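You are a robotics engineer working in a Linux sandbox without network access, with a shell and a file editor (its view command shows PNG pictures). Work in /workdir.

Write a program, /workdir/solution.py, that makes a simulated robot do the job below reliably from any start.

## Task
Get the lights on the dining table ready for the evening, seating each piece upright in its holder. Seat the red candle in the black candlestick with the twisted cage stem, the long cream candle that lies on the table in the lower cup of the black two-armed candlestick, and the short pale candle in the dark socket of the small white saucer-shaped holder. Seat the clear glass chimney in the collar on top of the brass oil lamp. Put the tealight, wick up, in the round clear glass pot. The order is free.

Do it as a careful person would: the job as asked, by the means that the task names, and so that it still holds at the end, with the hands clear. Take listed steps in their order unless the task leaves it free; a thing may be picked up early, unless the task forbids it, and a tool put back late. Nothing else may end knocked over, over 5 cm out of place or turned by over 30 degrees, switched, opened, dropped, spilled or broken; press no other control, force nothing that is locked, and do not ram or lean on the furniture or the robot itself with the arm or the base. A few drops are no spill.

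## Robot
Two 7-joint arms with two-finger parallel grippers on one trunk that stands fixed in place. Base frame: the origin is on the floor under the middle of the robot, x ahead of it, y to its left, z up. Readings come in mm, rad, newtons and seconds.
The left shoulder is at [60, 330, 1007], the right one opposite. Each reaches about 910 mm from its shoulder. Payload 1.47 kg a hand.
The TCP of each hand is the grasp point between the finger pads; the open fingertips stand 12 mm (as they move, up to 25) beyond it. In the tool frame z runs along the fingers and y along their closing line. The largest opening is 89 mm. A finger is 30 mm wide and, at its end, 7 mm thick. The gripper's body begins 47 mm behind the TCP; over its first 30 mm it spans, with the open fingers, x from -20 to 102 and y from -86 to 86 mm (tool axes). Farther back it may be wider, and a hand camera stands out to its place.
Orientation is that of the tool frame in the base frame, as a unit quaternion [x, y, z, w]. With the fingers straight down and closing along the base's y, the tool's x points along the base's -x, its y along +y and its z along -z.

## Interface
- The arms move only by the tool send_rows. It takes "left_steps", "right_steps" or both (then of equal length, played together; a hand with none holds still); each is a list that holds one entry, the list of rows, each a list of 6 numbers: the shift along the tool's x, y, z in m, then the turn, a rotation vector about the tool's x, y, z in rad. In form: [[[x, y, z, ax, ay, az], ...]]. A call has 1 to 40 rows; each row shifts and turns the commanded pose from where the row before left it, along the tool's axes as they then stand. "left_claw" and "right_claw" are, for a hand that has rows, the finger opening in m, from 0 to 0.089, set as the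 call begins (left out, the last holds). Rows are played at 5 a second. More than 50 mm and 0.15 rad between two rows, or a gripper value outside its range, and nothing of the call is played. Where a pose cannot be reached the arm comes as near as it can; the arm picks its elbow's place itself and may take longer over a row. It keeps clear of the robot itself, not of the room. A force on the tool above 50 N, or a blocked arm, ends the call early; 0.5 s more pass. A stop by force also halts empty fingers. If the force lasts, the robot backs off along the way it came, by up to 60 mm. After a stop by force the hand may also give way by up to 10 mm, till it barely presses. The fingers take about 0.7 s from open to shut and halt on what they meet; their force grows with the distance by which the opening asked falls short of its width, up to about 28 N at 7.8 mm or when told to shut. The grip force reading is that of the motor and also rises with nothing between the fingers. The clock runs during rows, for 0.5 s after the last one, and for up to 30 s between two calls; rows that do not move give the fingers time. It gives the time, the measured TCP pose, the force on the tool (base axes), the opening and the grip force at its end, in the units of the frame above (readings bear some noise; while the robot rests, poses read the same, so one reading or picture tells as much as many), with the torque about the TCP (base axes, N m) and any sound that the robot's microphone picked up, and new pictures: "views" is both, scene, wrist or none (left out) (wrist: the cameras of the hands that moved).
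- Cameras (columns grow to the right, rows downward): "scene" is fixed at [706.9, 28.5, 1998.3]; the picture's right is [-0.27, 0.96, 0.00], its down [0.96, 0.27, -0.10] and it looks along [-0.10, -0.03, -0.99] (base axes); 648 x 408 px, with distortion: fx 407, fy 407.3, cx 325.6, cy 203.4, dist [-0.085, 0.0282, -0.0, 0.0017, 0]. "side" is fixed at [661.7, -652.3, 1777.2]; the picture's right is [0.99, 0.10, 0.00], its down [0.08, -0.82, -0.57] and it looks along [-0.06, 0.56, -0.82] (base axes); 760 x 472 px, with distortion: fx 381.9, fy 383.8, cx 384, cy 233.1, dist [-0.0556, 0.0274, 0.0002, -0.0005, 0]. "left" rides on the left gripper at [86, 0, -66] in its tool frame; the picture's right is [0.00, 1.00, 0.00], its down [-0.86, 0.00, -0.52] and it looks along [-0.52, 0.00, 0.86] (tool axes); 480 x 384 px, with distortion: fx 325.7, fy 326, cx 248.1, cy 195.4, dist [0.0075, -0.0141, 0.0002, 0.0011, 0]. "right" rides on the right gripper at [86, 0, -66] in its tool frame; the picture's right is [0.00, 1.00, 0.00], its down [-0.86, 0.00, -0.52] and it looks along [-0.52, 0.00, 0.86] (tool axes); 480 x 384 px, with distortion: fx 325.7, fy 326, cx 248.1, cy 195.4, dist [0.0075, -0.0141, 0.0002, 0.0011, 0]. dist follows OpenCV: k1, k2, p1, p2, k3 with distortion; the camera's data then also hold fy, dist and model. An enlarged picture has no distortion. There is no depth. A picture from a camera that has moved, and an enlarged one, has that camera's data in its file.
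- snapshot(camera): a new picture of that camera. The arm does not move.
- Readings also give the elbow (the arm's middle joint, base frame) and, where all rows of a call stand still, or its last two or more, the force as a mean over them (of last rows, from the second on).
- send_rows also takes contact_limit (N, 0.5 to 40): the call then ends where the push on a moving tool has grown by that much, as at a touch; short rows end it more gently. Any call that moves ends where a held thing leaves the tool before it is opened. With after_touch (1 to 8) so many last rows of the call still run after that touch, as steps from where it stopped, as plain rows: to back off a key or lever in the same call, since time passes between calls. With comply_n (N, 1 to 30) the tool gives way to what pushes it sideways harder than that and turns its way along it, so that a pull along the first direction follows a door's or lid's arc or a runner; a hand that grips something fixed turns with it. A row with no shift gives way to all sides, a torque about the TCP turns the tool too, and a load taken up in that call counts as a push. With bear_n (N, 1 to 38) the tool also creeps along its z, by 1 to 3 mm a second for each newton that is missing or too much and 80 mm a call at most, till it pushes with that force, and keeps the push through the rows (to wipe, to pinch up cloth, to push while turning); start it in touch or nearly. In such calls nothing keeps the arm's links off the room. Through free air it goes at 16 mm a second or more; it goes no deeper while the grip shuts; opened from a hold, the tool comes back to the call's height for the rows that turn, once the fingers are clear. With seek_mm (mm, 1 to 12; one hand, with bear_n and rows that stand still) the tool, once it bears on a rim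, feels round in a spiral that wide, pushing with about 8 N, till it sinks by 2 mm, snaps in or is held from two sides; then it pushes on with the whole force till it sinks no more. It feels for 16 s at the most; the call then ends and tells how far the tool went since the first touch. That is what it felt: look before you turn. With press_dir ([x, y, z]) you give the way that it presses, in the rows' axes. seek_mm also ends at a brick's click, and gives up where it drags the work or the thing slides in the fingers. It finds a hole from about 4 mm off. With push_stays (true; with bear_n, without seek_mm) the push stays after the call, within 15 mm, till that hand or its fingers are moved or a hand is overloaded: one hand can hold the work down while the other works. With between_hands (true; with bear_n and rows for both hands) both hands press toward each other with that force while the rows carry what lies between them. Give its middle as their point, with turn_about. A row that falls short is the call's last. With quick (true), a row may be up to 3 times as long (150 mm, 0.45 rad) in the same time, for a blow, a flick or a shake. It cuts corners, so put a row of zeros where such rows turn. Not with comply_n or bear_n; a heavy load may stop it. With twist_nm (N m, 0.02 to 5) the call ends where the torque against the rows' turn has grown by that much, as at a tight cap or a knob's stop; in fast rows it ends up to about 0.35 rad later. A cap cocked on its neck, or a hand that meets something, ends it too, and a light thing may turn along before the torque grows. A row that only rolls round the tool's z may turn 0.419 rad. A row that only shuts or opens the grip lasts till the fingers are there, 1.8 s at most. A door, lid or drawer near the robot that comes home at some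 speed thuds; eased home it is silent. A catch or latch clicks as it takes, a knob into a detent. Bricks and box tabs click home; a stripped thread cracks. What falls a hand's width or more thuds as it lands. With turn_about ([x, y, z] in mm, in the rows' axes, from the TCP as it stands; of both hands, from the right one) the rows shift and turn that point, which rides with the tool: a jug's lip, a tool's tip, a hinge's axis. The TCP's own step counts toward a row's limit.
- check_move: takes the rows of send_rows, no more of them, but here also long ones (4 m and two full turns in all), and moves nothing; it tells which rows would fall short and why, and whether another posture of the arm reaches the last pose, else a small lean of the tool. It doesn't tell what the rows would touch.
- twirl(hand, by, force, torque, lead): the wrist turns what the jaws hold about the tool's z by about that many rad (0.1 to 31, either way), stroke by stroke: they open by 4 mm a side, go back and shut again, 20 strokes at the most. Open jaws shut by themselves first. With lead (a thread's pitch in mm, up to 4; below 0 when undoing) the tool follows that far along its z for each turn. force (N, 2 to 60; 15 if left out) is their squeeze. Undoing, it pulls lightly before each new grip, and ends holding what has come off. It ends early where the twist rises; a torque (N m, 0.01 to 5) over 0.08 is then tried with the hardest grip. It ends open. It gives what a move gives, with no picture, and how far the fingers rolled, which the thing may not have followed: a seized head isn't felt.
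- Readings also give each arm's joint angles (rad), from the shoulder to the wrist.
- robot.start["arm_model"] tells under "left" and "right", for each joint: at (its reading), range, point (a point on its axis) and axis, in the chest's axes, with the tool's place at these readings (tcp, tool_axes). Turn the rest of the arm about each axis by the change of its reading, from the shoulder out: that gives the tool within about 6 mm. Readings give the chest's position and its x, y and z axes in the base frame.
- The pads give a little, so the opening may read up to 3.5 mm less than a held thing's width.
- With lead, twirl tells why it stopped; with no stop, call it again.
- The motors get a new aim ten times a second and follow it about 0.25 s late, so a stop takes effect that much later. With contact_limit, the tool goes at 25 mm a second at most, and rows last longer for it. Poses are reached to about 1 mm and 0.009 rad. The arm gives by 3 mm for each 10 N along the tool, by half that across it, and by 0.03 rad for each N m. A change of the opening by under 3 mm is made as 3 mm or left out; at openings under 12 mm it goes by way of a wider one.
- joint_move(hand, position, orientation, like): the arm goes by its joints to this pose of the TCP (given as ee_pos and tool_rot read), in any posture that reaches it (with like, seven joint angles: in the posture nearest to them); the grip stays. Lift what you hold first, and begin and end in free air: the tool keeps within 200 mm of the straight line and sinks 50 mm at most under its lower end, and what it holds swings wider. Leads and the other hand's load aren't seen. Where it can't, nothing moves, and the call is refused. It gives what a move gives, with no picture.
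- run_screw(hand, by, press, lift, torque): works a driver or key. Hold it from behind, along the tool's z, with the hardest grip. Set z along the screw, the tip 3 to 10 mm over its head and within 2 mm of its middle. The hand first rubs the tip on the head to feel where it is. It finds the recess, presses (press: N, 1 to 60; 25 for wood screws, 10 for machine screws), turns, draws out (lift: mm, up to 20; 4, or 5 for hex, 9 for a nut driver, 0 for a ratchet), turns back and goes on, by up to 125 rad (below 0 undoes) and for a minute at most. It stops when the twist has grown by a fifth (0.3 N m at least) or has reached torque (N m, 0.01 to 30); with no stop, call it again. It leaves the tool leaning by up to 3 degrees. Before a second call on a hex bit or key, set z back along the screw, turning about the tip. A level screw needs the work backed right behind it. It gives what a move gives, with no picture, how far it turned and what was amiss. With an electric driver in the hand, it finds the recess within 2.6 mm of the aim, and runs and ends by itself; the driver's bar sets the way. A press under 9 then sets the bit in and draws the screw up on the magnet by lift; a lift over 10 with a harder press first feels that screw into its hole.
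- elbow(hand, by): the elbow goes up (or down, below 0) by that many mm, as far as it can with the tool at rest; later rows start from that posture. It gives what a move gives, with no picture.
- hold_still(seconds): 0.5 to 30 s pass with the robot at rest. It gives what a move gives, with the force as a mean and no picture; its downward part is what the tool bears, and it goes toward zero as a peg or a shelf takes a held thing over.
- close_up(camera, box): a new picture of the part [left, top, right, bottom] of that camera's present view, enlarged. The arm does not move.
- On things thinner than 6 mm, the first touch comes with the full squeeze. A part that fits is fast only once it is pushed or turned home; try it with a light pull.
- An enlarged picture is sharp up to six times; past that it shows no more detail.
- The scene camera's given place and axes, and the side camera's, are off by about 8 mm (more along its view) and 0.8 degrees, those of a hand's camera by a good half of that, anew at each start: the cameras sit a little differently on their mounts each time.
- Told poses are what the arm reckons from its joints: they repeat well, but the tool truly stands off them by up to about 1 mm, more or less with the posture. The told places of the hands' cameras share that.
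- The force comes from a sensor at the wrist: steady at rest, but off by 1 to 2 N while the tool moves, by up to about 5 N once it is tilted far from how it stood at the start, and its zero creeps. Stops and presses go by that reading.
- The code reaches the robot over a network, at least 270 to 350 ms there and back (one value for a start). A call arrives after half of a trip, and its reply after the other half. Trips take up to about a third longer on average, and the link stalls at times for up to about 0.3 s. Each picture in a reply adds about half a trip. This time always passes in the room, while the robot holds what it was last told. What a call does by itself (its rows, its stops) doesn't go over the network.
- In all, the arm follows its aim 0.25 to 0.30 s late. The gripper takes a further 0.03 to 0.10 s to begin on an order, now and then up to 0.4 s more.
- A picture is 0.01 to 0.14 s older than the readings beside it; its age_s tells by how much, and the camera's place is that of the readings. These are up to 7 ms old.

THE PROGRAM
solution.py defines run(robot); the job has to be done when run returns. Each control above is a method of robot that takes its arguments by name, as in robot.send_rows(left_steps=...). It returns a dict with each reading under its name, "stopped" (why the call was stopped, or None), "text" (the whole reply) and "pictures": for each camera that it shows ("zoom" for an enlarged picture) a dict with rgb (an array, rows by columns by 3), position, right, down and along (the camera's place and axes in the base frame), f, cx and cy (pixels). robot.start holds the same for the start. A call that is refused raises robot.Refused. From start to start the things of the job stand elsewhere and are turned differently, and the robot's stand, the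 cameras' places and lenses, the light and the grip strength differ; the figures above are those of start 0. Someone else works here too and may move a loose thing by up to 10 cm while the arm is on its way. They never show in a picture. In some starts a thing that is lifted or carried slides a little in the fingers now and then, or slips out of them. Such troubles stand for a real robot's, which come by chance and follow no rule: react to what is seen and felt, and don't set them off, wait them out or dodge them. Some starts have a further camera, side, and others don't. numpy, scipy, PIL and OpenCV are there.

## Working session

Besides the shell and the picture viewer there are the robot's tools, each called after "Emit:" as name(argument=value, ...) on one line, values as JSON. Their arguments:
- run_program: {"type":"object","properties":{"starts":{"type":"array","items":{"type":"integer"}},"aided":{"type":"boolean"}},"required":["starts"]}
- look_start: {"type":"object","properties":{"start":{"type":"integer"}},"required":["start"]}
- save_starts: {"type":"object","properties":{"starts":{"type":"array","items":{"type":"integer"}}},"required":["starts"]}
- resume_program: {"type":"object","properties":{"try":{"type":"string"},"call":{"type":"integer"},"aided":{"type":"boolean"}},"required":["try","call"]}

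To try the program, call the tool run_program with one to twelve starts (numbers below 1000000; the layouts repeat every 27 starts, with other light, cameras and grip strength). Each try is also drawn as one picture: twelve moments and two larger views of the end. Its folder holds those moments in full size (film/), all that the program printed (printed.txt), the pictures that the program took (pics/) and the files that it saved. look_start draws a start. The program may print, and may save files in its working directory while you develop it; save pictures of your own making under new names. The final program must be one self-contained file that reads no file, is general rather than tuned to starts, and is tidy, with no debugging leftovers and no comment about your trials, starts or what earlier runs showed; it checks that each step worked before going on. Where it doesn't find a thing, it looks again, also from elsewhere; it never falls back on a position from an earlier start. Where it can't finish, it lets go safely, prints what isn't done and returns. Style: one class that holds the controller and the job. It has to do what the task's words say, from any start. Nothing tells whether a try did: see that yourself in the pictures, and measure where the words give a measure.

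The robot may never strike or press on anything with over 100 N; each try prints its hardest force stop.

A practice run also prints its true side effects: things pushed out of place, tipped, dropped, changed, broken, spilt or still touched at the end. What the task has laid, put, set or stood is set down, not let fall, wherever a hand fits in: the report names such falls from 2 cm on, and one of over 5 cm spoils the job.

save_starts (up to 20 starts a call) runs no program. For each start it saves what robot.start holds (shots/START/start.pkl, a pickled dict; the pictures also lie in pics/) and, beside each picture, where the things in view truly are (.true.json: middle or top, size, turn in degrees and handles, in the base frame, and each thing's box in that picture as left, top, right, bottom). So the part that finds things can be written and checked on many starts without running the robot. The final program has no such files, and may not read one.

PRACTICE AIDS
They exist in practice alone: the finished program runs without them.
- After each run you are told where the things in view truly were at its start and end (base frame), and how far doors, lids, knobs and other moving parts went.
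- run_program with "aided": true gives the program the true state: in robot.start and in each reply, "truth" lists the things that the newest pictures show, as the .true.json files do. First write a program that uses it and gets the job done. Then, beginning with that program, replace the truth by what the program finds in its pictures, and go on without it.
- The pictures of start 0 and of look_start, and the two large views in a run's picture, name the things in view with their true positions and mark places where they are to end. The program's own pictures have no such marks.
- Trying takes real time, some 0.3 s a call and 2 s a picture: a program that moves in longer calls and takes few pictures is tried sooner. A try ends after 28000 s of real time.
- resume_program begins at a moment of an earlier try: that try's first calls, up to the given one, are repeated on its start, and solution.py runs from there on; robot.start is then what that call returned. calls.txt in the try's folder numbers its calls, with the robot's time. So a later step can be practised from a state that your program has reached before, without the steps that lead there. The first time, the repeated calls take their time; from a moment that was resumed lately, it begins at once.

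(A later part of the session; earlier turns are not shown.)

```bash
cd /workdir && for s in 54 56 57 59; do echo == $s; cut -c1-190 runs/021_start$s/dev.txt | grep -v stopped; done
```

```text
== 54
[30 50s] looked 757.4 514.0 missing set()
[32 50s] direct tealight (np.float64(1.19), 'right')
[32 50s] relay (np.float64(3.35), 'right')
[32 50s] take tealight right 33.0 6 -8.0 [-0.13  0.89 -0.08  1.89 -0.12 -0.64  0.13]
[44 103s]  took True 36.0
[44 103s] lay down right
[47 110s] !! tealight the tealight slipped out of the fingers
[76 157s] looked 757.4 514.0 missing set()
[76 157s] ---- flipped (array([ 579., -367.,  768.]), 180, 87.0)
[104 204s] looked 757.4 514.0 missing set()
[106 204s] direct tealight (np.float64(1.38), 'right')
[106 204s] direct tealight (np.float64(1.19), 'right')
[106 204s] relay (np.float64(2.66), 'right')
[106 204s] take tealight right 33.0 6 -48.0 [ 0.01  0.41  0.2   2.31 -1.82  0.9   2.62]
[113 219s]  relocate tealight False [0.84 1.28] (array([-0.1, -0.3, -3.1]), 180)
[115 223s]  relocate tealight False [0.87 1.  ] (array([-0.8, -0. , -3.1]), 180)
[119 232s]  took True 36.3
[119 232s] lay down right
[123 243s]  release at [ 577.67 -339.99  777.35] [-0.01  1.    0.  ] (array([ 580., -341.,  779.]), 90, 0.0)
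[125 248s]  released [ 579.   -340.    775.95] (array([ 583., -342.,  778.]), 90, 0.0)
[128 251s] direct tealight (np.float64(2.18), 'right')
[128 251s] take tealight right 60.0 5 -75.0 [ 0.01  0.45  0.14  2.04 -0.88  0.79  2.12]
[133 258s] !! tealight the tealight is no longer where it was
[188 365s] looked 757.4 514.0 missing set()
[190 365s] direct tealight (np.float64(2.18), 'right')
[190 365s] take tealight right 60.0 5 -75.0 [ 0.01  0.45  0.14  2.05 -0.88  0.79  2.12]
[195 397s]  relocate tealight False [0.25 1.  ] (array([  0.7,  -2.1, -13.1]), 90)
[197 402s]  relocate tealight True [0.76 1.  ] (array([-3. , 12.4, -2.1]), 90)
[198 407s]  took False 54.0
[201 410s] direct tealight (np.float64(2.18), 'right')
[201 410s] take tealight right 60.0 5 -75.0 [ 0.01  0.45  0.14  2.05 -0.88  0.79  2.12]
[206 417s] !! tealight the tealight is no longer where it was
[261 522s] looked 757.4 514.0 missing set()
[263 522s] direct tealight (np.float64(2.18), 'right')
[263 522s] take tealight right 60.0 5 -75.0 [ 0.01  0.45  0.14  2.05 -0.88  0.79  2.12]
[268 554s]  relocate tealight False [0.22 1.  ] (array([  0.8,  -1.8, -13.1]), 90)
[270 559s]  relocate tealight True [0.74 1.  ] (array([-3. , 12.7, -2.1]), 90)
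[271 564s]  took False 54.0
== 56
[30 51s] looked 759.1 516.0 missing set()
[32 51s] direct tealight (np.float64(1.19), 'right')
[32 51s] direct tealight (np.float64(1.09), 'right')
[32 51s] relay (np.float64(2.75), 'right')
[32 51s] take tealight right 33.0 6 8.0 [ 0.09  0.67 -0.07  2.53 -0.12 -1.06  0.04]
[44 107s]  took True 36.0
[44 107s] lay down right
[49 119s]  release at [ 580.37 -340.49  778.56] [-0. -1. -0.] (array([ 581., -343.,  779.]), 90, 179.0)
[51 124s]  released [ 581.   -340.    777.58] (array([ 581., -343.,  778.]), 90, 180.0)
[54 127s] direct tealight (np.float64(1.19), 'right')
[54 127s] relay (np.float64(3.66), 'right')
[54 127s] take tealight right 25.0 7.5 180.0 [-0.22  0.49  0.05  1.95  0.55  0.86  1.  ]
[65 149s]  took True 35.7
[65 149s] lay down right
[69 159s]  release at [ 580.46 -260.95  779.06] [-0.  0.  1.] (array([ 582., -261.,  776.]), 173, 161.0)
[70 161s]   TRUTH moved tealight [ 582. -261.  776.] [ 581. -261.  767.] 180 160.0
[71 164s]  released [ 581.   -260.    766.58] (array([ 581., -261.,  767.]), 180, 160.0)
[71 164s] ---- flipped (array([ 581., -261.,  767.]), 180, 160.0)
[101 216s] looked 759.1 516.0 missing set()
[103 216s] direct tealight (np.float64(1.19), 'right')
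[103 216s] direct tealight (np.float64(1.11), 'right')
[103 216s] relay (np.float64(2.71), 'right')
[103 216s] take tealight right 33.0 6 -48.0 [ 0.5   0.48 -0.04  2.19 -1.5   0.93  2.56]
[108 230s]  relocate tealight False [0.96 1.44] (array([-0.5,  0.5, -0.4]), 180)
[110 234s]  relocate tealight False [1. 1.] (array([-0.8,  0.5, -0.4]), 180)
[114 244s]  took True 36.5
[114 244s] lay down right
[118 254s]  release at [ 580.22 -299.58  779.34] [ 0.  1. -0.] (array([ 581., -300.,  780.]), 90, -180.0)
[120 259s]  released [ 581.   -300.    777.58] (array([ 580., -300.,  779.]), 90, -179.0)
[123 262s] direct tealight (np.float64(1.17), 'right')
[123 262s] direct tealight (np.float64(1.17), 'right')
[123 262s] relay (np.float64(3.64), 'right')
[123 262s] take tealight right 25.0 7.5 180.0 [ 0.24  0.5  -0.03  1.93 -0.54  0.89 -0.97]
[128 274s]  relocate tealight True [0.83 1.  ] (array([ -1.7,   1.1, -12.4]), 90)
[128 274s]  took False 53.9
[131 278s] direct tealight (np.float64(1.17), 'right')
[131 278s] take tealight right 68.0 5 75.0 [ 0.07  0.41 -0.12  2.09  0.7   0.68 -1.91]
[136 284s]  relocate tealight False [0.37 1.76] (array([ -1.2,   3.5, -12.4]), 90)
[138 290s]  relocate tealight True [0.78 1.  ] (array([ 2. , -6. , -1.4]), 90)
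[139 296s]  took False 53.9
[142 298s] direct tealight (np.float64(1.17), 'right')
[142 298s] direct tealight (np.float64(1.17), 'right')
[142 298s] relay (np.float64(3.73), 'right')
[142 298s] take tealight right 25.0 7.5 180.0 [ 0.27  0.37 -0.14  2.19 -0.76  0.49 -1.4 ]
[147 308s]  relocate tealight True [0.76 0.94] (array([ 0.5, -3.5, -1.4]), 90)
[147 308s]  took False 53.9
[150 313s] direct tealight (np.float64(1.17), 'right')
[150 313s] direct tealight (np.float64(1.17), 'right')
[150 313s] relay (np.float64(3.92), 'right')
[150 313s] take tealight right 25.0 7.5 180.0 [-0.06  0.33  0.1   2.28 -1.05  0.29 -1.63]
[155 323s]  relocate tealight True [0.68 1.  ] (array([  5.7, -13.4,  -1.4]), 90)
[155 323s]  took False 53.9
[158 329s] direct tealight (np.float64(1.17), 'right')
[158 329s] direct tealight (np.float64(1.17), 'right')
[158 329s] relay (np.float64(3.66), 'right')
[158 329s] take tealight right 25.0 7.5 180.0 [ 0.24  0.45 -0.07  2.03 -0.63  0.73 -1.15]
[163 339s] !! tealight the tealight is no longer where it was
[244 516s] looked 759.1 516.0 missing {'tealight'}
[244 516s] !! tealight not found: tealight
== 57
[30 51s] looked 759.0 566.0 missing set()
[32 51s] direct tealight (np.float64(1.3), 'right')
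[32 51s] relay (np.float64(3.7), 'right')
[32 51s] take tealight right 33.0 6 48.0 [-0.22  1.16  0.13  1.04  1.2   0.75 -1.89]
[43 104s]  took True 35.9
[43 104s] lay down right
[48 116s]  release at [ 632.35 -340.29  779.74] [-0. -1.  0.] (array([ 631., -341.,  779.]), 89, -176.0)
[50 120s]  released [ 631.   -340.    777.48] (array([ 631., -340.,  779.]), 90, 180.0)
[53 123s] direct tealight (np.float64(2.47), 'right')
[53 123s] relay (np.float64(3.38), 'right')
[53 123s] take tealight right 25.0 7.5 180.0 [-0.22  0.63  0.06  1.73  0.5   0.93  1.07]
[64 145s]  took True 35.5
[64 145s] lay down right
[68 154s]  release at [ 632.35 -339.45  779.09] [-0.  0.  1.] (array([ 631., -340.,  779.]), 180, 161.0)
[69 156s]   TRUTH moved tealight [ 631. -340.  779.] [ 631. -344.  767.] 180 161.0
[70 159s]  released [ 631.   -340.    766.48] (array([ 631., -344.,  767.]), 180, 161.0)
[70 159s] ---- flipped (array([ 631., -344.,  767.]), 180, 161.0)
[100 208s] looked 759.0 566.0 missing set()
[102 208s] direct tealight (np.float64(1.23), 'right')
[102 208s] direct tealight (np.float64(1.24), 'right')
[102 208s] relay (np.float64(2.75), 'right')
[102 208s] take tealight right 33.0 6 -48.0 [ 0.1   0.53  0.14  2.11 -1.72  0.89  2.52]
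[107 222s]  relocate tealight False [0.79 1.89] (array([ 1. ,  0.4, -0.5]), 180)
[109 227s]  relocate tealight False [0.92 1.  ] (array([ 1.5,  0.3, -0.5]), 180)
[113 236s]  took True 35.9
[113 236s] lay down right
[117 247s]  release at [ 632.28 -300.51  778.72] [-0.  1. -0.] (array([ 631., -301.,  779.]), 90, 180.0)
[119 251s]  released [ 631.   -300.    777.48] (array([ 633., -302.,  779.]), 90, -179.0)
[122 254s] direct tealight (np.float64(1.23), 'right')
[122 254s] direct tealight (np.float64(1.26), 'right')
[122 254s] relay (np.float64(2.75), 'right')
[122 254s] take tealight right 33.0 6 -48.0 [ 0.17  0.55  0.17  2.07 -1.65  0.95  2.5 ]
[127 263s]  relocate tealight True [0.77 0.83] (array([-70. ,  26.8,  -1.5]), 90)
[127 263s]  took False 54.0
[130 269s] direct tealight (np.float64(1.23), 'right')
[130 269s] direct tealight (np.float64(1.26), 'right')
[130 269s] relay (np.float64(2.75), 'right')
[130 269s] take tealight right 33.0 6 -48.0 [ 0.17  0.55  0.17  2.07 -1.65  0.95  2.5 ]
[135 278s]  relocate tealight True [0.72 0.83] (array([-70. ,  25.4,  -1.5]), 90)
[135 278s]  took False 54.0
[138 284s] direct tealight (np.float64(1.23), 'right')
[138 284s] direct tealight (np.float64(1.26), 'right')
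[138 284s] relay (np.float64(2.75), 'right')
[138 284s] take tealight right 33.0 6 -48.0 [ 0.17  0.55  0.17  2.07 -1.65  0.95  2.5 ]
[143 294s]  relocate tealight False [0.48 2.56] (array([  1.6,  -3. , -12.5]), 90)
[145 300s]  relocate tealight True [0.8  0.58] (array([-64. , -48.5,  -1.5]), 90)
[146 304s]  took False 54.0
[149 308s] direct tealight (np.float64(1.23), 'right')
[149 308s] direct tealight (np.float64(1.26), 'right')
[149 308s] relay (np.float64(2.75), 'right')
[149 308s] take tealight right 33.0 6 -48.0 [ 0.17  0.55  0.17  2.07 -1.65  0.95  2.5 ]
[154 317s]  relocate tealight True [0.79 0.78] (array([-70. ,  26.9,  -1.5]), 90)
[154 317s]  took False 54.0
[157 323s] direct tealight (np.float64(1.23), 'right')
[157 323s] direct tealight (np.float64(1.26), 'right')
[157 323s] relay (np.float64(2.75), 'right')
[157 323s] take tealight right 33.0 6 -48.0 [ 0.17  0.55  0.17  2.07 -1.65  0.95  2.5 ]
[162 333s]  relocate tealight False [0.49 2.56] (array([  1.4,  -2.8, -12.5]), 90)
[164 338s]  relocate tealight True [0.77 1.  ] (array([  3.5, -12.3,  -1.5]), 90)
[165 343s]  took False 54.0
[170 348s] direct tealight (np.float64(2.47), 'right')
[170 348s] relay (np.float64(3.39), 'right')
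[170 348s] take tealight right 25.0 7.5 180.0 [ 0.23  0.63 -0.06  1.72 -0.51  0.91 -1.11]
[175 358s]  relocate tealight False [0.51 1.  ] (array([  2.9, -14.8,  -1.5]), 90)
[177 363s]  relocate tealight False [0.25 1.  ] (array([  2.9, -14.8,  -1.5]), 90)
[181 372s]  took True 36.3
[181 372s] lay down right
[185 382s]  release at [ 633.03 -299.37  778.07] [-0. -0.  1.] (array([ 632., -301.,  795.]), 1, 179.0)
[186 385s]   TRUTH moved tealight [ 632. -301.  795.] [ 636. -301.  777.] 36 175.0
[187 388s]   TRUTH moved tealight [ 636. -301.  777.] [ 637. -300.  767.] 0 170.0
[187 388s]  released [ 631.   -300.    766.48] (array([ 637., -300.,  767.]), 0, 170.0)
== 59
[30 53s] looked 758.8 516.0 missing set()
[32 53s] direct tealight (np.float64(1.18), 'right')
[32 53s] relay (np.float64(3.23), 'right')
[32 53s] take tealight right 33.0 6 0.0 [-0.    0.79 -0.02  2.14 -0.03 -0.78  0.03]
[44 107s]  took True 36.4
[44 107s] lay down right
[48 118s]  release at [ 579.98 -300.19  777.67] [0. 1. 0.] (array([ 581., -301.,  779.]), 89, -2.0)
[50 122s]  released [ 581.   -300.    777.26] (array([ 582., -301.,  779.]), 90, 0.0)
[53 125s] direct tealight (np.float64(1.97), 'right')
[53 125s] direct tealight (np.float64(1.99), 'right')
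[53 125s] relay (np.float64(3.64), 'right')
[53 125s] take tealight right 25.0 7.5 180.0 [ 0.24  0.5  -0.02  1.93 -0.54  0.89 -0.97]
[64 151s]  took True 36.0
[64 151s] lay down right
[68 160s]  release at [ 580.02 -300.14  778.71] [-0.   -0.01  1.  ] (array([ 580., -300.,  774.]), 176, -49.0)
[69 162s]   TRUTH moved tealight [ 580. -300.  774.] [ 579. -302.  767.] 180 -48.0
[70 165s]  released [ 581.   -300.    766.26] (array([ 579., -302.,  767.]), 180, -48.0)
[70 165s] ---- flipped (array([ 579., -302.,  767.]), 180, -48.0)
[100 215s] looked 758.8 516.0 missing set()
[102 215s] direct tealight (np.float64(1.23), 'right')
[102 215s] direct tealight (np.float64(1.19), 'right')
[102 215s] relay (np.float64(2.66), 'right')
[102 215s] take tealight right 33.0 6 -48.0 [ 0.42  0.44 -0.06  2.25 -1.6   0.88  2.59]
[107 229s]  relocate tealight False [0.86 1.39] (array([ 0.2, -0.5, -0.7]), 180)
[109 234s]  relocate tealight False [0.94 1.  ] (array([-0.3, -0.7, -0.7]), 180)
[113 243s]  took True 36.4
[113 243s] lay down right
[117 254s]  release at [ 580.16 -299.    777.92] [ 0.  1. -0.] (array([ 581., -300.,  779.]), 90, -173.0)
[119 259s]  released [ 581.   -300.    777.26] (array([ 584., -300.,  778.]), 90, 180.0)
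[122 262s] direct tealight (np.float64(1.23), 'right')
[122 262s] direct tealight (np.float64(1.19), 'right')
[122 262s] relay (np.float64(2.72), 'right')
[122 262s] take tealight right 33.0 6 -40.0 [ 0.08  0.42  0.26  2.3  -1.84  0.91  2.61]
[127 272s]  relocate tealight False [0.46 1.5 ] (array([  0.1,  -2. , -11.7]), 90)
[129 277s]  relocate tealight True [0.84 1.  ] (array([  2.5, -13. ,  -0.7]), 90)
[130 282s]  took False 54.0
[133 285s] direct tealight (np.float64(1.23), 'right')
[133 285s] direct tealight (np.float64(1.19), 'right')
[133 285s] relay (np.float64(2.7), 'right')
[133 285s] take tealight right 33.0 6 -48.0 [ 0.42  0.45 -0.07  2.23 -1.6   0.87  2.58]
[138 294s]  relocate tealight True [0.67 1.12] (array([  2.5, -13.9,  -0.7]), 90)
[138 294s]  took False 54.0
[141 300s] direct tealight (np.float64(1.97), 'right')
[141 300s] direct tealight (np.float64(1.99), 'right')
[141 300s] relay (np.float64(3.65), 'right')
[141 300s] take tealight right 25.0 7.5 180.0 [ 0.23  0.47 -0.06  1.99 -0.59  0.79 -1.09]
[146 313s]  relocate tealight True [0.75 1.53] (array([ -0.4,  -1.1, -11.7]), 90)
[146 313s]  took False 54.0
[149 317s] direct tealight (np.float64(1.99), 'right')
[149 317s] take tealight right 60.0 5 75.0 [ 0.01  0.44 -0.13  2.06  0.89  0.77 -2.1 ]
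[154 323s]  relocate tealight False [0.5 2. ] (array([ -3.2,  -1.6, -11.7]), 90)
[156 329s]  relocate tealight True [0.83 0.58] (array([-72.5, 107.4,  -0.7]), 90)
[156 329s]  took False 54.0
[159 333s] direct tealight (np.float64(1.23), 'right')
[159 333s] direct tealight (np.float64(1.19), 'right')
[159 333s] relay (np.float64(2.69), 'right')
[159 333s] take tealight right 33.0 6 -48.0 [ 0.42  0.45 -0.07  2.23 -1.6   0.87  2.58]
[164 346s]  relocate tealight True [0.7  0.88] (array([ -71. , -101. ,   -0.7]), 90)
[164 346s]  took False 54.0
[167 351s] direct tealight (np.float64(1.23), 'right')
[167 351s] direct tealight (np.float64(1.19), 'right')
[167 351s] relay (np.float64(2.7), 'right')
[167 351s] take tealight right 33.0 6 -48.0 [ 0.42  0.45 -0.07  2.23 -1.6   0.87  2.58]
[172 360s]  relocate tealight False [0.41 1.33] (array([  0.8,  -1. , -11.7]), 90)
[174 365s]  relocate tealight False [0.27 1.  ] (array([  0.8,  -1. , -11.7]), 90)
[178 374s] !! tealight the tealight slipped out of the fingers
```

```bash
cd /workdir && wc -l src/*.py && cat mode.txt && cat src/0head.py
```

```text
  143 src/0head.py
  240 src/1kin.py
   94 src/2move.py
   98 src/3a_view.py
  134 src/3b_cal.py
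  355 src/3c_find.py
  132 src/3d_survey.py
  201 src/4plan.py
  226 src/5job.py
 1623 total
Flip
"""Seat three candles, a lamp chimney and a tealight in their holders.

Lengths are in mm and in the base frame unless a name says otherwise. A thing's
pose is the middle of its foot and the direction of its axis, from foot to top.
"""
from contextlib import suppress
from itertools import product

import cv2
import numpy as np
from scipy.optimize import least_squares
from scipy.sparse.csgraph import dijkstra
from scipy.spatial.transform import Rotation

UP = np.array([0.0, 0.0, 1.0])
HANDS = ("left", "right")
OTHER = {"left": "right", "right": "left"}
MOST_SETBACKS = 6
PLAY = 17.0  # how much wider than a piece the fingers are opened round it
POSE = ("foot", "axis", "way")
STANDING, LYING, UPTURNED = 1, 0, -1
REST = np.array([0.0, -0.55, 0.0, 1.35, 0.0, 1.75, 0.0])
JOINT_WEIGHT = np.array([1.0, 1.2, 1.0, 1.0, 0.6, 0.6, 0.35])

# The hand camera's nominal place and axes (right, down, along) in the tool frame.
LENS = np.array([86.4, 0.0, -66.3])
LENS_AXES = np.array([[0.0, 1.0, 0.0], [-0.85599, 0.0, -0.517], [-0.517, 0.0, 0.85599]]).T
MOUNT_SPREAD = np.array([4.0, 4.0, 6.0, 0.006, 0.006, 0.006])
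POSE_SPREAD = np.array([0.6, 0.6, 0.6, 0.0015, 0.0015, 0.0015])

# Each piece: its holder, length, largest radius and width where it is gripped; the ways in which it can rest,
# the likeliest first; and the height of its middle and the slope of its axis when it lies.
CANDLE = dict(radius=11.0, width=22.0, rests=(LYING, STANDING), lying=(11.0, 0.0))
PIECES = {
    "chimney": dict(holder="lamp", length=170.0, radius=35.0, width=46.0, rests=(STANDING, LYING), lying=(30.0, -0.12)),
    "short candle": dict(CANDLE, holder="saucer", length=130.0),
    "red candle": dict(CANDLE, holder="twisted stick", length=200.0),
    "cream candle": dict(CANDLE, holder="twin stick", length=200.0),
    "tealight": dict(holder="pot", length=15.0, radius=18.5, width=37.0, rests=(STANDING, UPTURNED, LYING),
                     lying=(18.5, 0.0)),
}

# Each holder: the heights of its seat and of the rim round it, and the upright
# cylinders (radius, bottom, top) that enclose it.
HOLDERS = {
    "lamp": dict(seat=140.0, rim=152.0, bulk=[(57, 0, 113), (62, 113, 143), (36, 143, 167)]),
    "saucer": dict(seat=12.0, rim=36.5, bulk=[(80, 0, 44)]),
    "twisted stick": dict(seat=235.0, rim=252.5, bulk=[(71, 0, 25), (34, 25, 225), (57, 225, 253)]),
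    "twin stick": dict(seat=246.0, rim=262.5, bulk=[(14, 25, 238), (43, 238, 263)]),
    "pot": dict(seat=8.0, rim=90.0, bulk=[(61, 0, 90)]),
}
TWIN_FOOT, TWIN_HIGH = 59.1, 94.9  # from the lower cup, along the stick's own direction

# Kinds of edge, and for each how the logarithm of (red, green, blue) steps from outside to inside,
# scaled so that a clear edge gives 1. Wax is a pale thing that may be seen against any background.
PALE, WAX, BRIGHT, METAL, RED, BLACK, DARK, BRASS, GLASS, THICK_GLASS, THROUGH_GLASS = range(11)
STEPS = np.array([(0, 0, 1.8), (0, 0, 1.8), (0, 2.2, 0), (-2.2, 0, 2.2), (3, -3, 0), (-2.5, 1.7, 0), (-4, 0, 0),
                  (0, 0, 0), (-11, 0, 0), (-5, 0, 0), (11, 0, 0)], np.float32)

# The visible parts of each thing, as turned shapes: kind of edge, profile of (radius, height), offset from the axis.
# A part without a kind only hides what is behind it.
SHAPES = {
    "saucer": [(PALE, [(55.2, 11)], 0), (DARK, [(15.6, 12), (15.6, 36.5)], 0)],
    "twisted stick": [(BLACK, [(56.5, 240.5)], 0), (BLACK, [(70, 1.5)], 0),
                      (None, [(8, 10), (30, 150), (8, 240)], 0)],
    "twin stick": [(BLACK, [(42.5, 250)], 0), (BLACK, [(68, 1.5)], TWIN_FOOT), (BLACK, [(42.5, 438)], TWIN_HIGH),
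                   (None, [(6, 50), (6, 250)], 0), (None, [(6, 50), (6, 438)], TWIN_HIGH)],
    "lamp": [(DARK, [(54, 0), (54, 3)], 0), (DARK, [(52, 58), (56, 86), (40, 112)], 0),
             (BRASS, [(34.5, 135), (34.5, 152)], 0), (BRASS, [(31, 152)], 0), (BRASS, [(6.5, 145), (6.5, 162)], 0)],
    "red candle": [(RED, [(10.5, 0), (10.5, 200)], 0)],
    "cream candle": [(PALE, [(10.5, 0), (10.5, 200)], 0)],
    "short candle": [(PALE, [(10.8, 0.5), (10.8, 123), (8, 130)], 0)],
    "tealight": [(None, [(17.5, 0), (17.5, 15)], 0)],
    "pot": [(GLASS, [(48, 0), (60, 90)], 0)],
    "chimney": [(THICK_GLASS, [(26.5, 0), (26.5, 15), (35, 43), (18.5, 92), (18, 170)], 0)],
}
# The score from which a thing counts as found, in the order of looking: what is plain to see comes first.
CLEAR = {"saucer": 0.5, "twisted stick": 0.45, "twin stick": 0.45, "lamp": 0.42, "red candle": 0.6,
         "cream candle": 0.75, "short candle": 0.75, "tealight": 0.65, "pot": 0.42, "chimney": 0.52}
# Further rims: kind, radius, height, the slope of the face beside it, and whether that face is toward the camera.
RIMS = {"pot": [(THROUGH_GLASS, 57.5, 90, 0.135, True), (THROUGH_GLASS, 45, 8, 0.135, False)],
        "chimney": [(THROUGH_GLASS, 17, 170, 0, True), (THROUGH_GLASS, 25.5, 0, 0, False)],
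        "tealight": [(BRIGHT, 17, 15, -4, True), (METAL, 18, 0, 4, True)]}

# Survey views for the left hand, mirrored for the right: camera place, aim on the table, roll in degrees.
SURVEY = [((560, 180, 1350), (830, 200), 0), ((560, 120, 1160), (650, 140), -45), ((600, 330, 1160), (640, 330), 0),
          ((600, 340, 1160), (640, 350), 50), ((450, 380, 1130), (680, 310), 0)]
# How far those views are shifted for a first, second and third look.
SURVEY_SHIFTS = [(0, 0, 0), (70, -120, 50), (50, 100, 70)]
# Space that is kept out of until the things on the table have been found.
UNSEEN = [[(480, -2000, 0), (2000, 2000, 960)], [(730, -2000, 0), (2000, 2000, 1230)]]


def unit(v):
    v = np.asarray(v, float)
    return v / np.maximum(np.linalg.norm(v, axis=-1, keepdims=True), 1e-9)


def turned(rotvec):
    return Rotation.from_rotvec(rotvec).as_matrix()


def heading(angle):
    return np.array([np.cos(angle), np.sin(angle), 0.0])


def tool_frame(z, x):
    z = unit(z)
    x = unit(x - z * np.dot(x, z))
    return np.column_stack([x, np.cross(z, x), z])


def rest_of(thing):
    rise = thing["axis"][2]
    return STANDING if rise > 0.7 else UPTURNED if rise < -0.7 else LYING


def fingertip(gap):
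    """How far the fingertips stand beyond the TCP at this opening."""
    return np.interp(gap, [0, 22, 37, 54, 70, 89], [25.0, 25.0, 24.2, 22.0, 18.3, 12.0])


class TableLights:
    """The controller of the two arms and the job of seating the pieces."""

    def __init__(self, robot):
        self.robot = robot
        self.state = dict(robot.start)
        self.random = np.random.default_rng(0)
        self.arms = {hand: self.read_arm(hand) for hand in HANDS}
        self.table = 760.0
        self.table_edge = 480.0
        self.things = {}
        self.held = {hand: None for hand in HANDS}
        self.bias = {hand: (np.zeros(3), np.eye(3)) for hand in HANDS}
        self.mounts = {camera: np.zeros(6) for camera in (*HANDS, "scene")}
        self.edges = {name: self.edge_points(name) for name in SHAPES}
        self.handled = set()
        self.seated = set()
        self.doubted = set(CLEAR)
        self.setbacks = dict.fromkeys(PIECES, 0)
        self.lenses = {camera: self.make_view(camera, robot.start["pictures"][camera]) for camera in self.mounts}
```

```bash
cd /workdir && cat src/5job.py
```

```text
    # ---------------------------------------------------------------- the job

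    def take(self, name, hand, style, joints):
        """Grip a piece and lift it; gives False, with the hand clear, if the piece has been moved meanwhile."""
        def grasp():
            return self.grasp(name, self.things[name], style)

        width = PIECES[name]["width"]
        self.set_fingers(hand, width + PLAY)
        self.travel_to(hand, self.hover(name, self.things[name], grasp()), joints)
        views = self.overview()
        self.watch(views)
        if self.relocate(name, [self.photograph(hand), *views], hand):
            return False
        self.glide_freely(hand, self.hover(name, self.things[name], grasp(), 0.45))
        if self.relocate(name, [self.photograph(hand)], hand):
            self.withdraw(hand)
            return False
        self.glide_freely(hand, self.hover(name, self.things[name], grasp(), 0.1), row=5)
        if self.glide(hand, grasp(), row=1.5, contact_limit=4):
            if np.linalg.norm(self.pose(hand)[0] - grasp()[0]) > 6:
                raise RuntimeError(f"the fingers were stopped short of the {name}")
            self.shift(hand, [(2.5 * UP, 2.5)])
        self.set_fingers(hand, 0)
        if not 0.7 * width < self.gap(hand) < width + 8:
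            self.set_fingers(hand, width + PLAY)
            raise RuntimeError(f"the fingers did not get the {name}")
        load = self.load_in(name, self.things[name], self.pose(hand))
        self.held[hand] = dict(load, foot=load["foot"] * (1, 0, 1), axis=unit(load["axis"] * (1, 0, 1)),
                               width=self.gap(hand))
        self.handled.add(name)
        self.shift(hand, [(6 * UP, 3), (40 * UP, 10)])
        return True

    def release(self, hand, thing):
        """Open the fingers on a load that rests in this pose, and draw them away."""
        load, self.held[hand] = self.held[hand], None
        name = load["name"]
        self.things[name] = thing
        self.set_fingers(hand, load["width"] + (8 if name == "tealight" else PLAY))
        tcp, axes = self.pose(hand)
        away = UP if name == "tealight" or rest_of(thing) == LYING else -axes[:, 2]
        self.shift(hand, [(20 * away, 5), (75 * away, 12)])

    def lay_down(self, hand):
        """Put the load on a free part of the table."""
        load = self.held[hand]
        plan = self.plan_rest(hand, load, self.joints(hand))
        if not plan:
            raise RuntimeError(f"there is no place to put the {load['name']} down")
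        _, thing, (tcp, axes), joints = plan
        self.travel_to(hand, (tcp + 45 * UP, axes), joints)
        if self.shift(hand, [(-35 * UP, 5), (-15 * UP, 1.5)], contact_limit=3):
            self.shift(hand, [(1.5 * UP, 1.5)])
        self.release(hand, thing)

    def lower(self, hand):
        """Lower the load till it or the hand bears on something; gives how far its foot then is over its seat."""
        name = self.held[hand]["name"]
        height = self.carried(hand)["foot"][2] - self.seat_of(name)[2]
        quick = max(height - 45, 0)
        if not self.shift(hand, [(-quick * UP, 4), ((quick - height - 9) * UP, 1.5)], contact_limit=3):
            self.shift(hand, [((height + 9) * UP, 5)], contact_limit=8)
            raise RuntimeError(f"the {name} meets no seat")
        return self.carried(hand)["foot"][2] - self.seat_of(name)[2]

    def side_view(self, hand, name):
        """An enlarged view from a hand of a holder's top and the space over it."""
        return self.photograph(hand, [self.seat_of(name) + height * UP + corner
                                      for height in (-15, PIECES[name]["length"] + 55) for corner in 70 * self.ring(8)])

    def line_up(self, hand, approach):
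        """Bring a long piece upright just over its socket, by eye; gives the tool's pose for that."""
        load = self.held[hand]
        name = load["name"]
        for _ in range(5):
            if not self.measure(hand, [self.photograph(hand), self.side_view(OTHER[hand], name)]):
                raise RuntimeError(f"the {name} and its holder are not seen together")
            tcp, axes = self.over_rim(load, approach, 14 if name == "chimney" else 8)
            off = self.carried(hand)["foot"] - self.carried(hand, (tcp, axes))["foot"]
            if np.hypot(*off[:2]) < 3.5 and abs(off[2]) < 5 and self.carried(hand)["axis"][2] > 0.9993:
                return tcp, axes
            if off[2] < 0:
                self.shift(hand, [(-off[2] * UP, 5)], contact_limit=8)
            self.glide_freely(hand, (tcp + 12 * UP * (np.hypot(*off[:2]) > 15), axes), row=5)
        raise RuntimeError(f"the {name} does not line up with its holder")

    def insert(self, hand, approach):
        """Lower a long piece to its seat, trying again a little aside where it meets the rim."""
        load = self.held[hand]
        holder, way = HOLDERS[PIECES[load["name"]]["holder"]], heading(approach[0])
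        for ahead, aside in ((0, 0), (0, 0), (1, 0), (-1, 0), (0, 1), (0, -1)):
            tcp, axes = self.line_up(hand, approach)
            self.glide_freely(hand, (tcp + 2 * (ahead * way + aside * np.cross(UP, way)), axes), row=2)
            if self.lower(hand) < 0.55 * (holder["rim"] - holder["seat"]):
                return
            self.shift(hand, [(max(self.over_rim(load, approach, 8)[0][2] - self.pose(hand)[0][2], 4) * UP, 3)])
        raise RuntimeError(f"the {load['name']} does not go into its holder")

    def seat(self, hand):
        """Seat the load in its holder and see that it stands there; leaves it held if the holder has moved."""
        load, watcher = self.held[hand], OTHER[hand]
        name = load["name"]
        holder = PIECES[name]["holder"]
        plan = self.plan_seating(hand, load, self.joints(hand))
        if not plan:
            self.setbacks[name] += 1
            self.lay_down(hand)
            return
        _, approach, joints = plan
        self.travel_to(hand, self.over_rim(load, approach, 40, 70), joints)
        views = self.overview()
        self.watch(views)
        if self.relocate(holder, [self.photograph(hand), *views], hand):
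            return
        self.glide_freely(hand, self.over_rim(load, approach, 28))
        if name == "tealight":
            if self.relocate(holder, [self.photograph(hand)], hand):
                return
            self.glide_freely(hand, self.over_rim(load, approach, 10))
            if self.lower(hand) > 52:
                raise RuntimeError("the hand does not get deep enough into the pot")
        else:
            self.travel(watcher, self.plan_watching(hand, approach[0]))
            self.insert(hand, approach)
        self.shift(hand, [((2 if name == "tealight" else 1) * UP, 1)])
        self.release(hand, dict(foot=self.seat_of(name), axis=UP, way=UP))
        others = self.overview() if name == "tealight" else [self.side_view(watcher, name)]
        self.confirm(name, [self.photograph(hand), *others], hand)

    def confirm(self, name, views, hand):
        """See that a piece stands upright in its holder."""
        thing = self.find_in_holder(name, views, hand)
        if not thing:
            self.doubted.add(name)
            raise RuntimeError(f"the {name} is not seen in its holder")
        self.put(name, thing)
        self.judge(name)
        if name not in self.seated:
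            raise RuntimeError(f"the {name} leans in its holder")

    def withdraw(self, hand):
        """Draw a hand that is close to something back to where there is room."""
        tcp, axes = self.pose(hand)
        if self.clearance(hand, self.joints(hand))[0] > 25:
            return
        ends = [(tcp + 80 * unit(way), axes) for way in (UP, UP - axes[:, 2], -axes[:, 2])]
        joints, cost = self.inverse(hand, *map(np.array, zip(*ends)), [self.joints(hand)] * len(ends))
        room = np.where(np.isfinite(cost), self.clearance(hand, joints), -np.inf)
        self.glide(hand, ends[0 if self.held[hand] else room.argmax()], row=5, contact_limit=8)

    def pick_up(self, name):
        """Take a piece so that it can be seated, or else move it to where it can be taken so."""
        for hand in HANDS:
            self.park(hand)
        self.watch(self.overview())
        thing = self.things[name]
        upset = name == "tealight" and rest_of(thing) != STANDING
        plan, relay = None if upset else self.plan_direct(name, thing), None
        if not plan or (plan[0] > 4 and rest_of(thing) == LYING):
            relay = self.plan_relay(name, thing)
            if relay and plan and relay[0] > plan[0] - 1:
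                relay = None
        if not (plan or relay):
            self.setbacks[name] += MOST_SETBACKS // 2
            raise RuntimeError("no hand can take it and seat it")
        _, hand, style, joints = relay or plan
        if self.take(name, hand, style, joints) and relay:
            self.setbacks[name] += 1
            self.lay_down(hand)

    def step(self, name):
        """Bring one piece a step nearer to its seat."""
        wanted = {name, PIECES[name]["holder"]}
        hand = next((hand for hand, load in self.held.items() if load), None)
        if hand and self.held[hand]["name"] != name:
            self.lay_down(hand)
        elif self.doubted & wanted:
            self.look_around(wanted)
            if self.doubted & wanted:
                self.setbacks[name] = MOST_SETBACKS
                raise RuntimeError("not found: " + ", ".join(self.doubted & wanted))
        elif hand:
            self.park(OTHER[hand])
            self.seat(hand)
        else:
            self.pick_up(name)

    def attempt(self, action, *arguments):
        """Carry out an action; gives False, with the hands drawn back, if it goes wrong."""
        try:
            action(*arguments)
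            return True
        except RuntimeError as trouble:
            print("Setback:", trouble)
        for hand in HANDS:
            with suppress(RuntimeError):
                self.withdraw(hand)
        return False

    def let_go(self):
        """Put down whatever is still held, and take both hands clear."""
        for hand in HANDS:
            for _ in range(4):
                if self.held[hand]:
                    self.attempt(self.park, OTHER[hand])
                    self.attempt(self.lay_down, hand)
        for hand in HANDS:
            self.attempt(self.park, hand)

    def run(self):
        if self.attempt(self.look_around, CLEAR):
            for _ in range(2):
                for name in PIECES:
                    self.setbacks[name] = 0
                    for _ in range(4 * MOST_SETBACKS):
                        if name not in self.seated and self.setbacks[name] < MOST_SETBACKS:
                            if not self.attempt(self.step, name):
                                self.setbacks[name] += 1
        self.let_go()
        left = [name for name in PIECES if name not in self.seated]
        print("Not seated: " + ", ".join(left) if left else "All five pieces are seated.")


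def run(robot):
    TableLights(robot).run()
```

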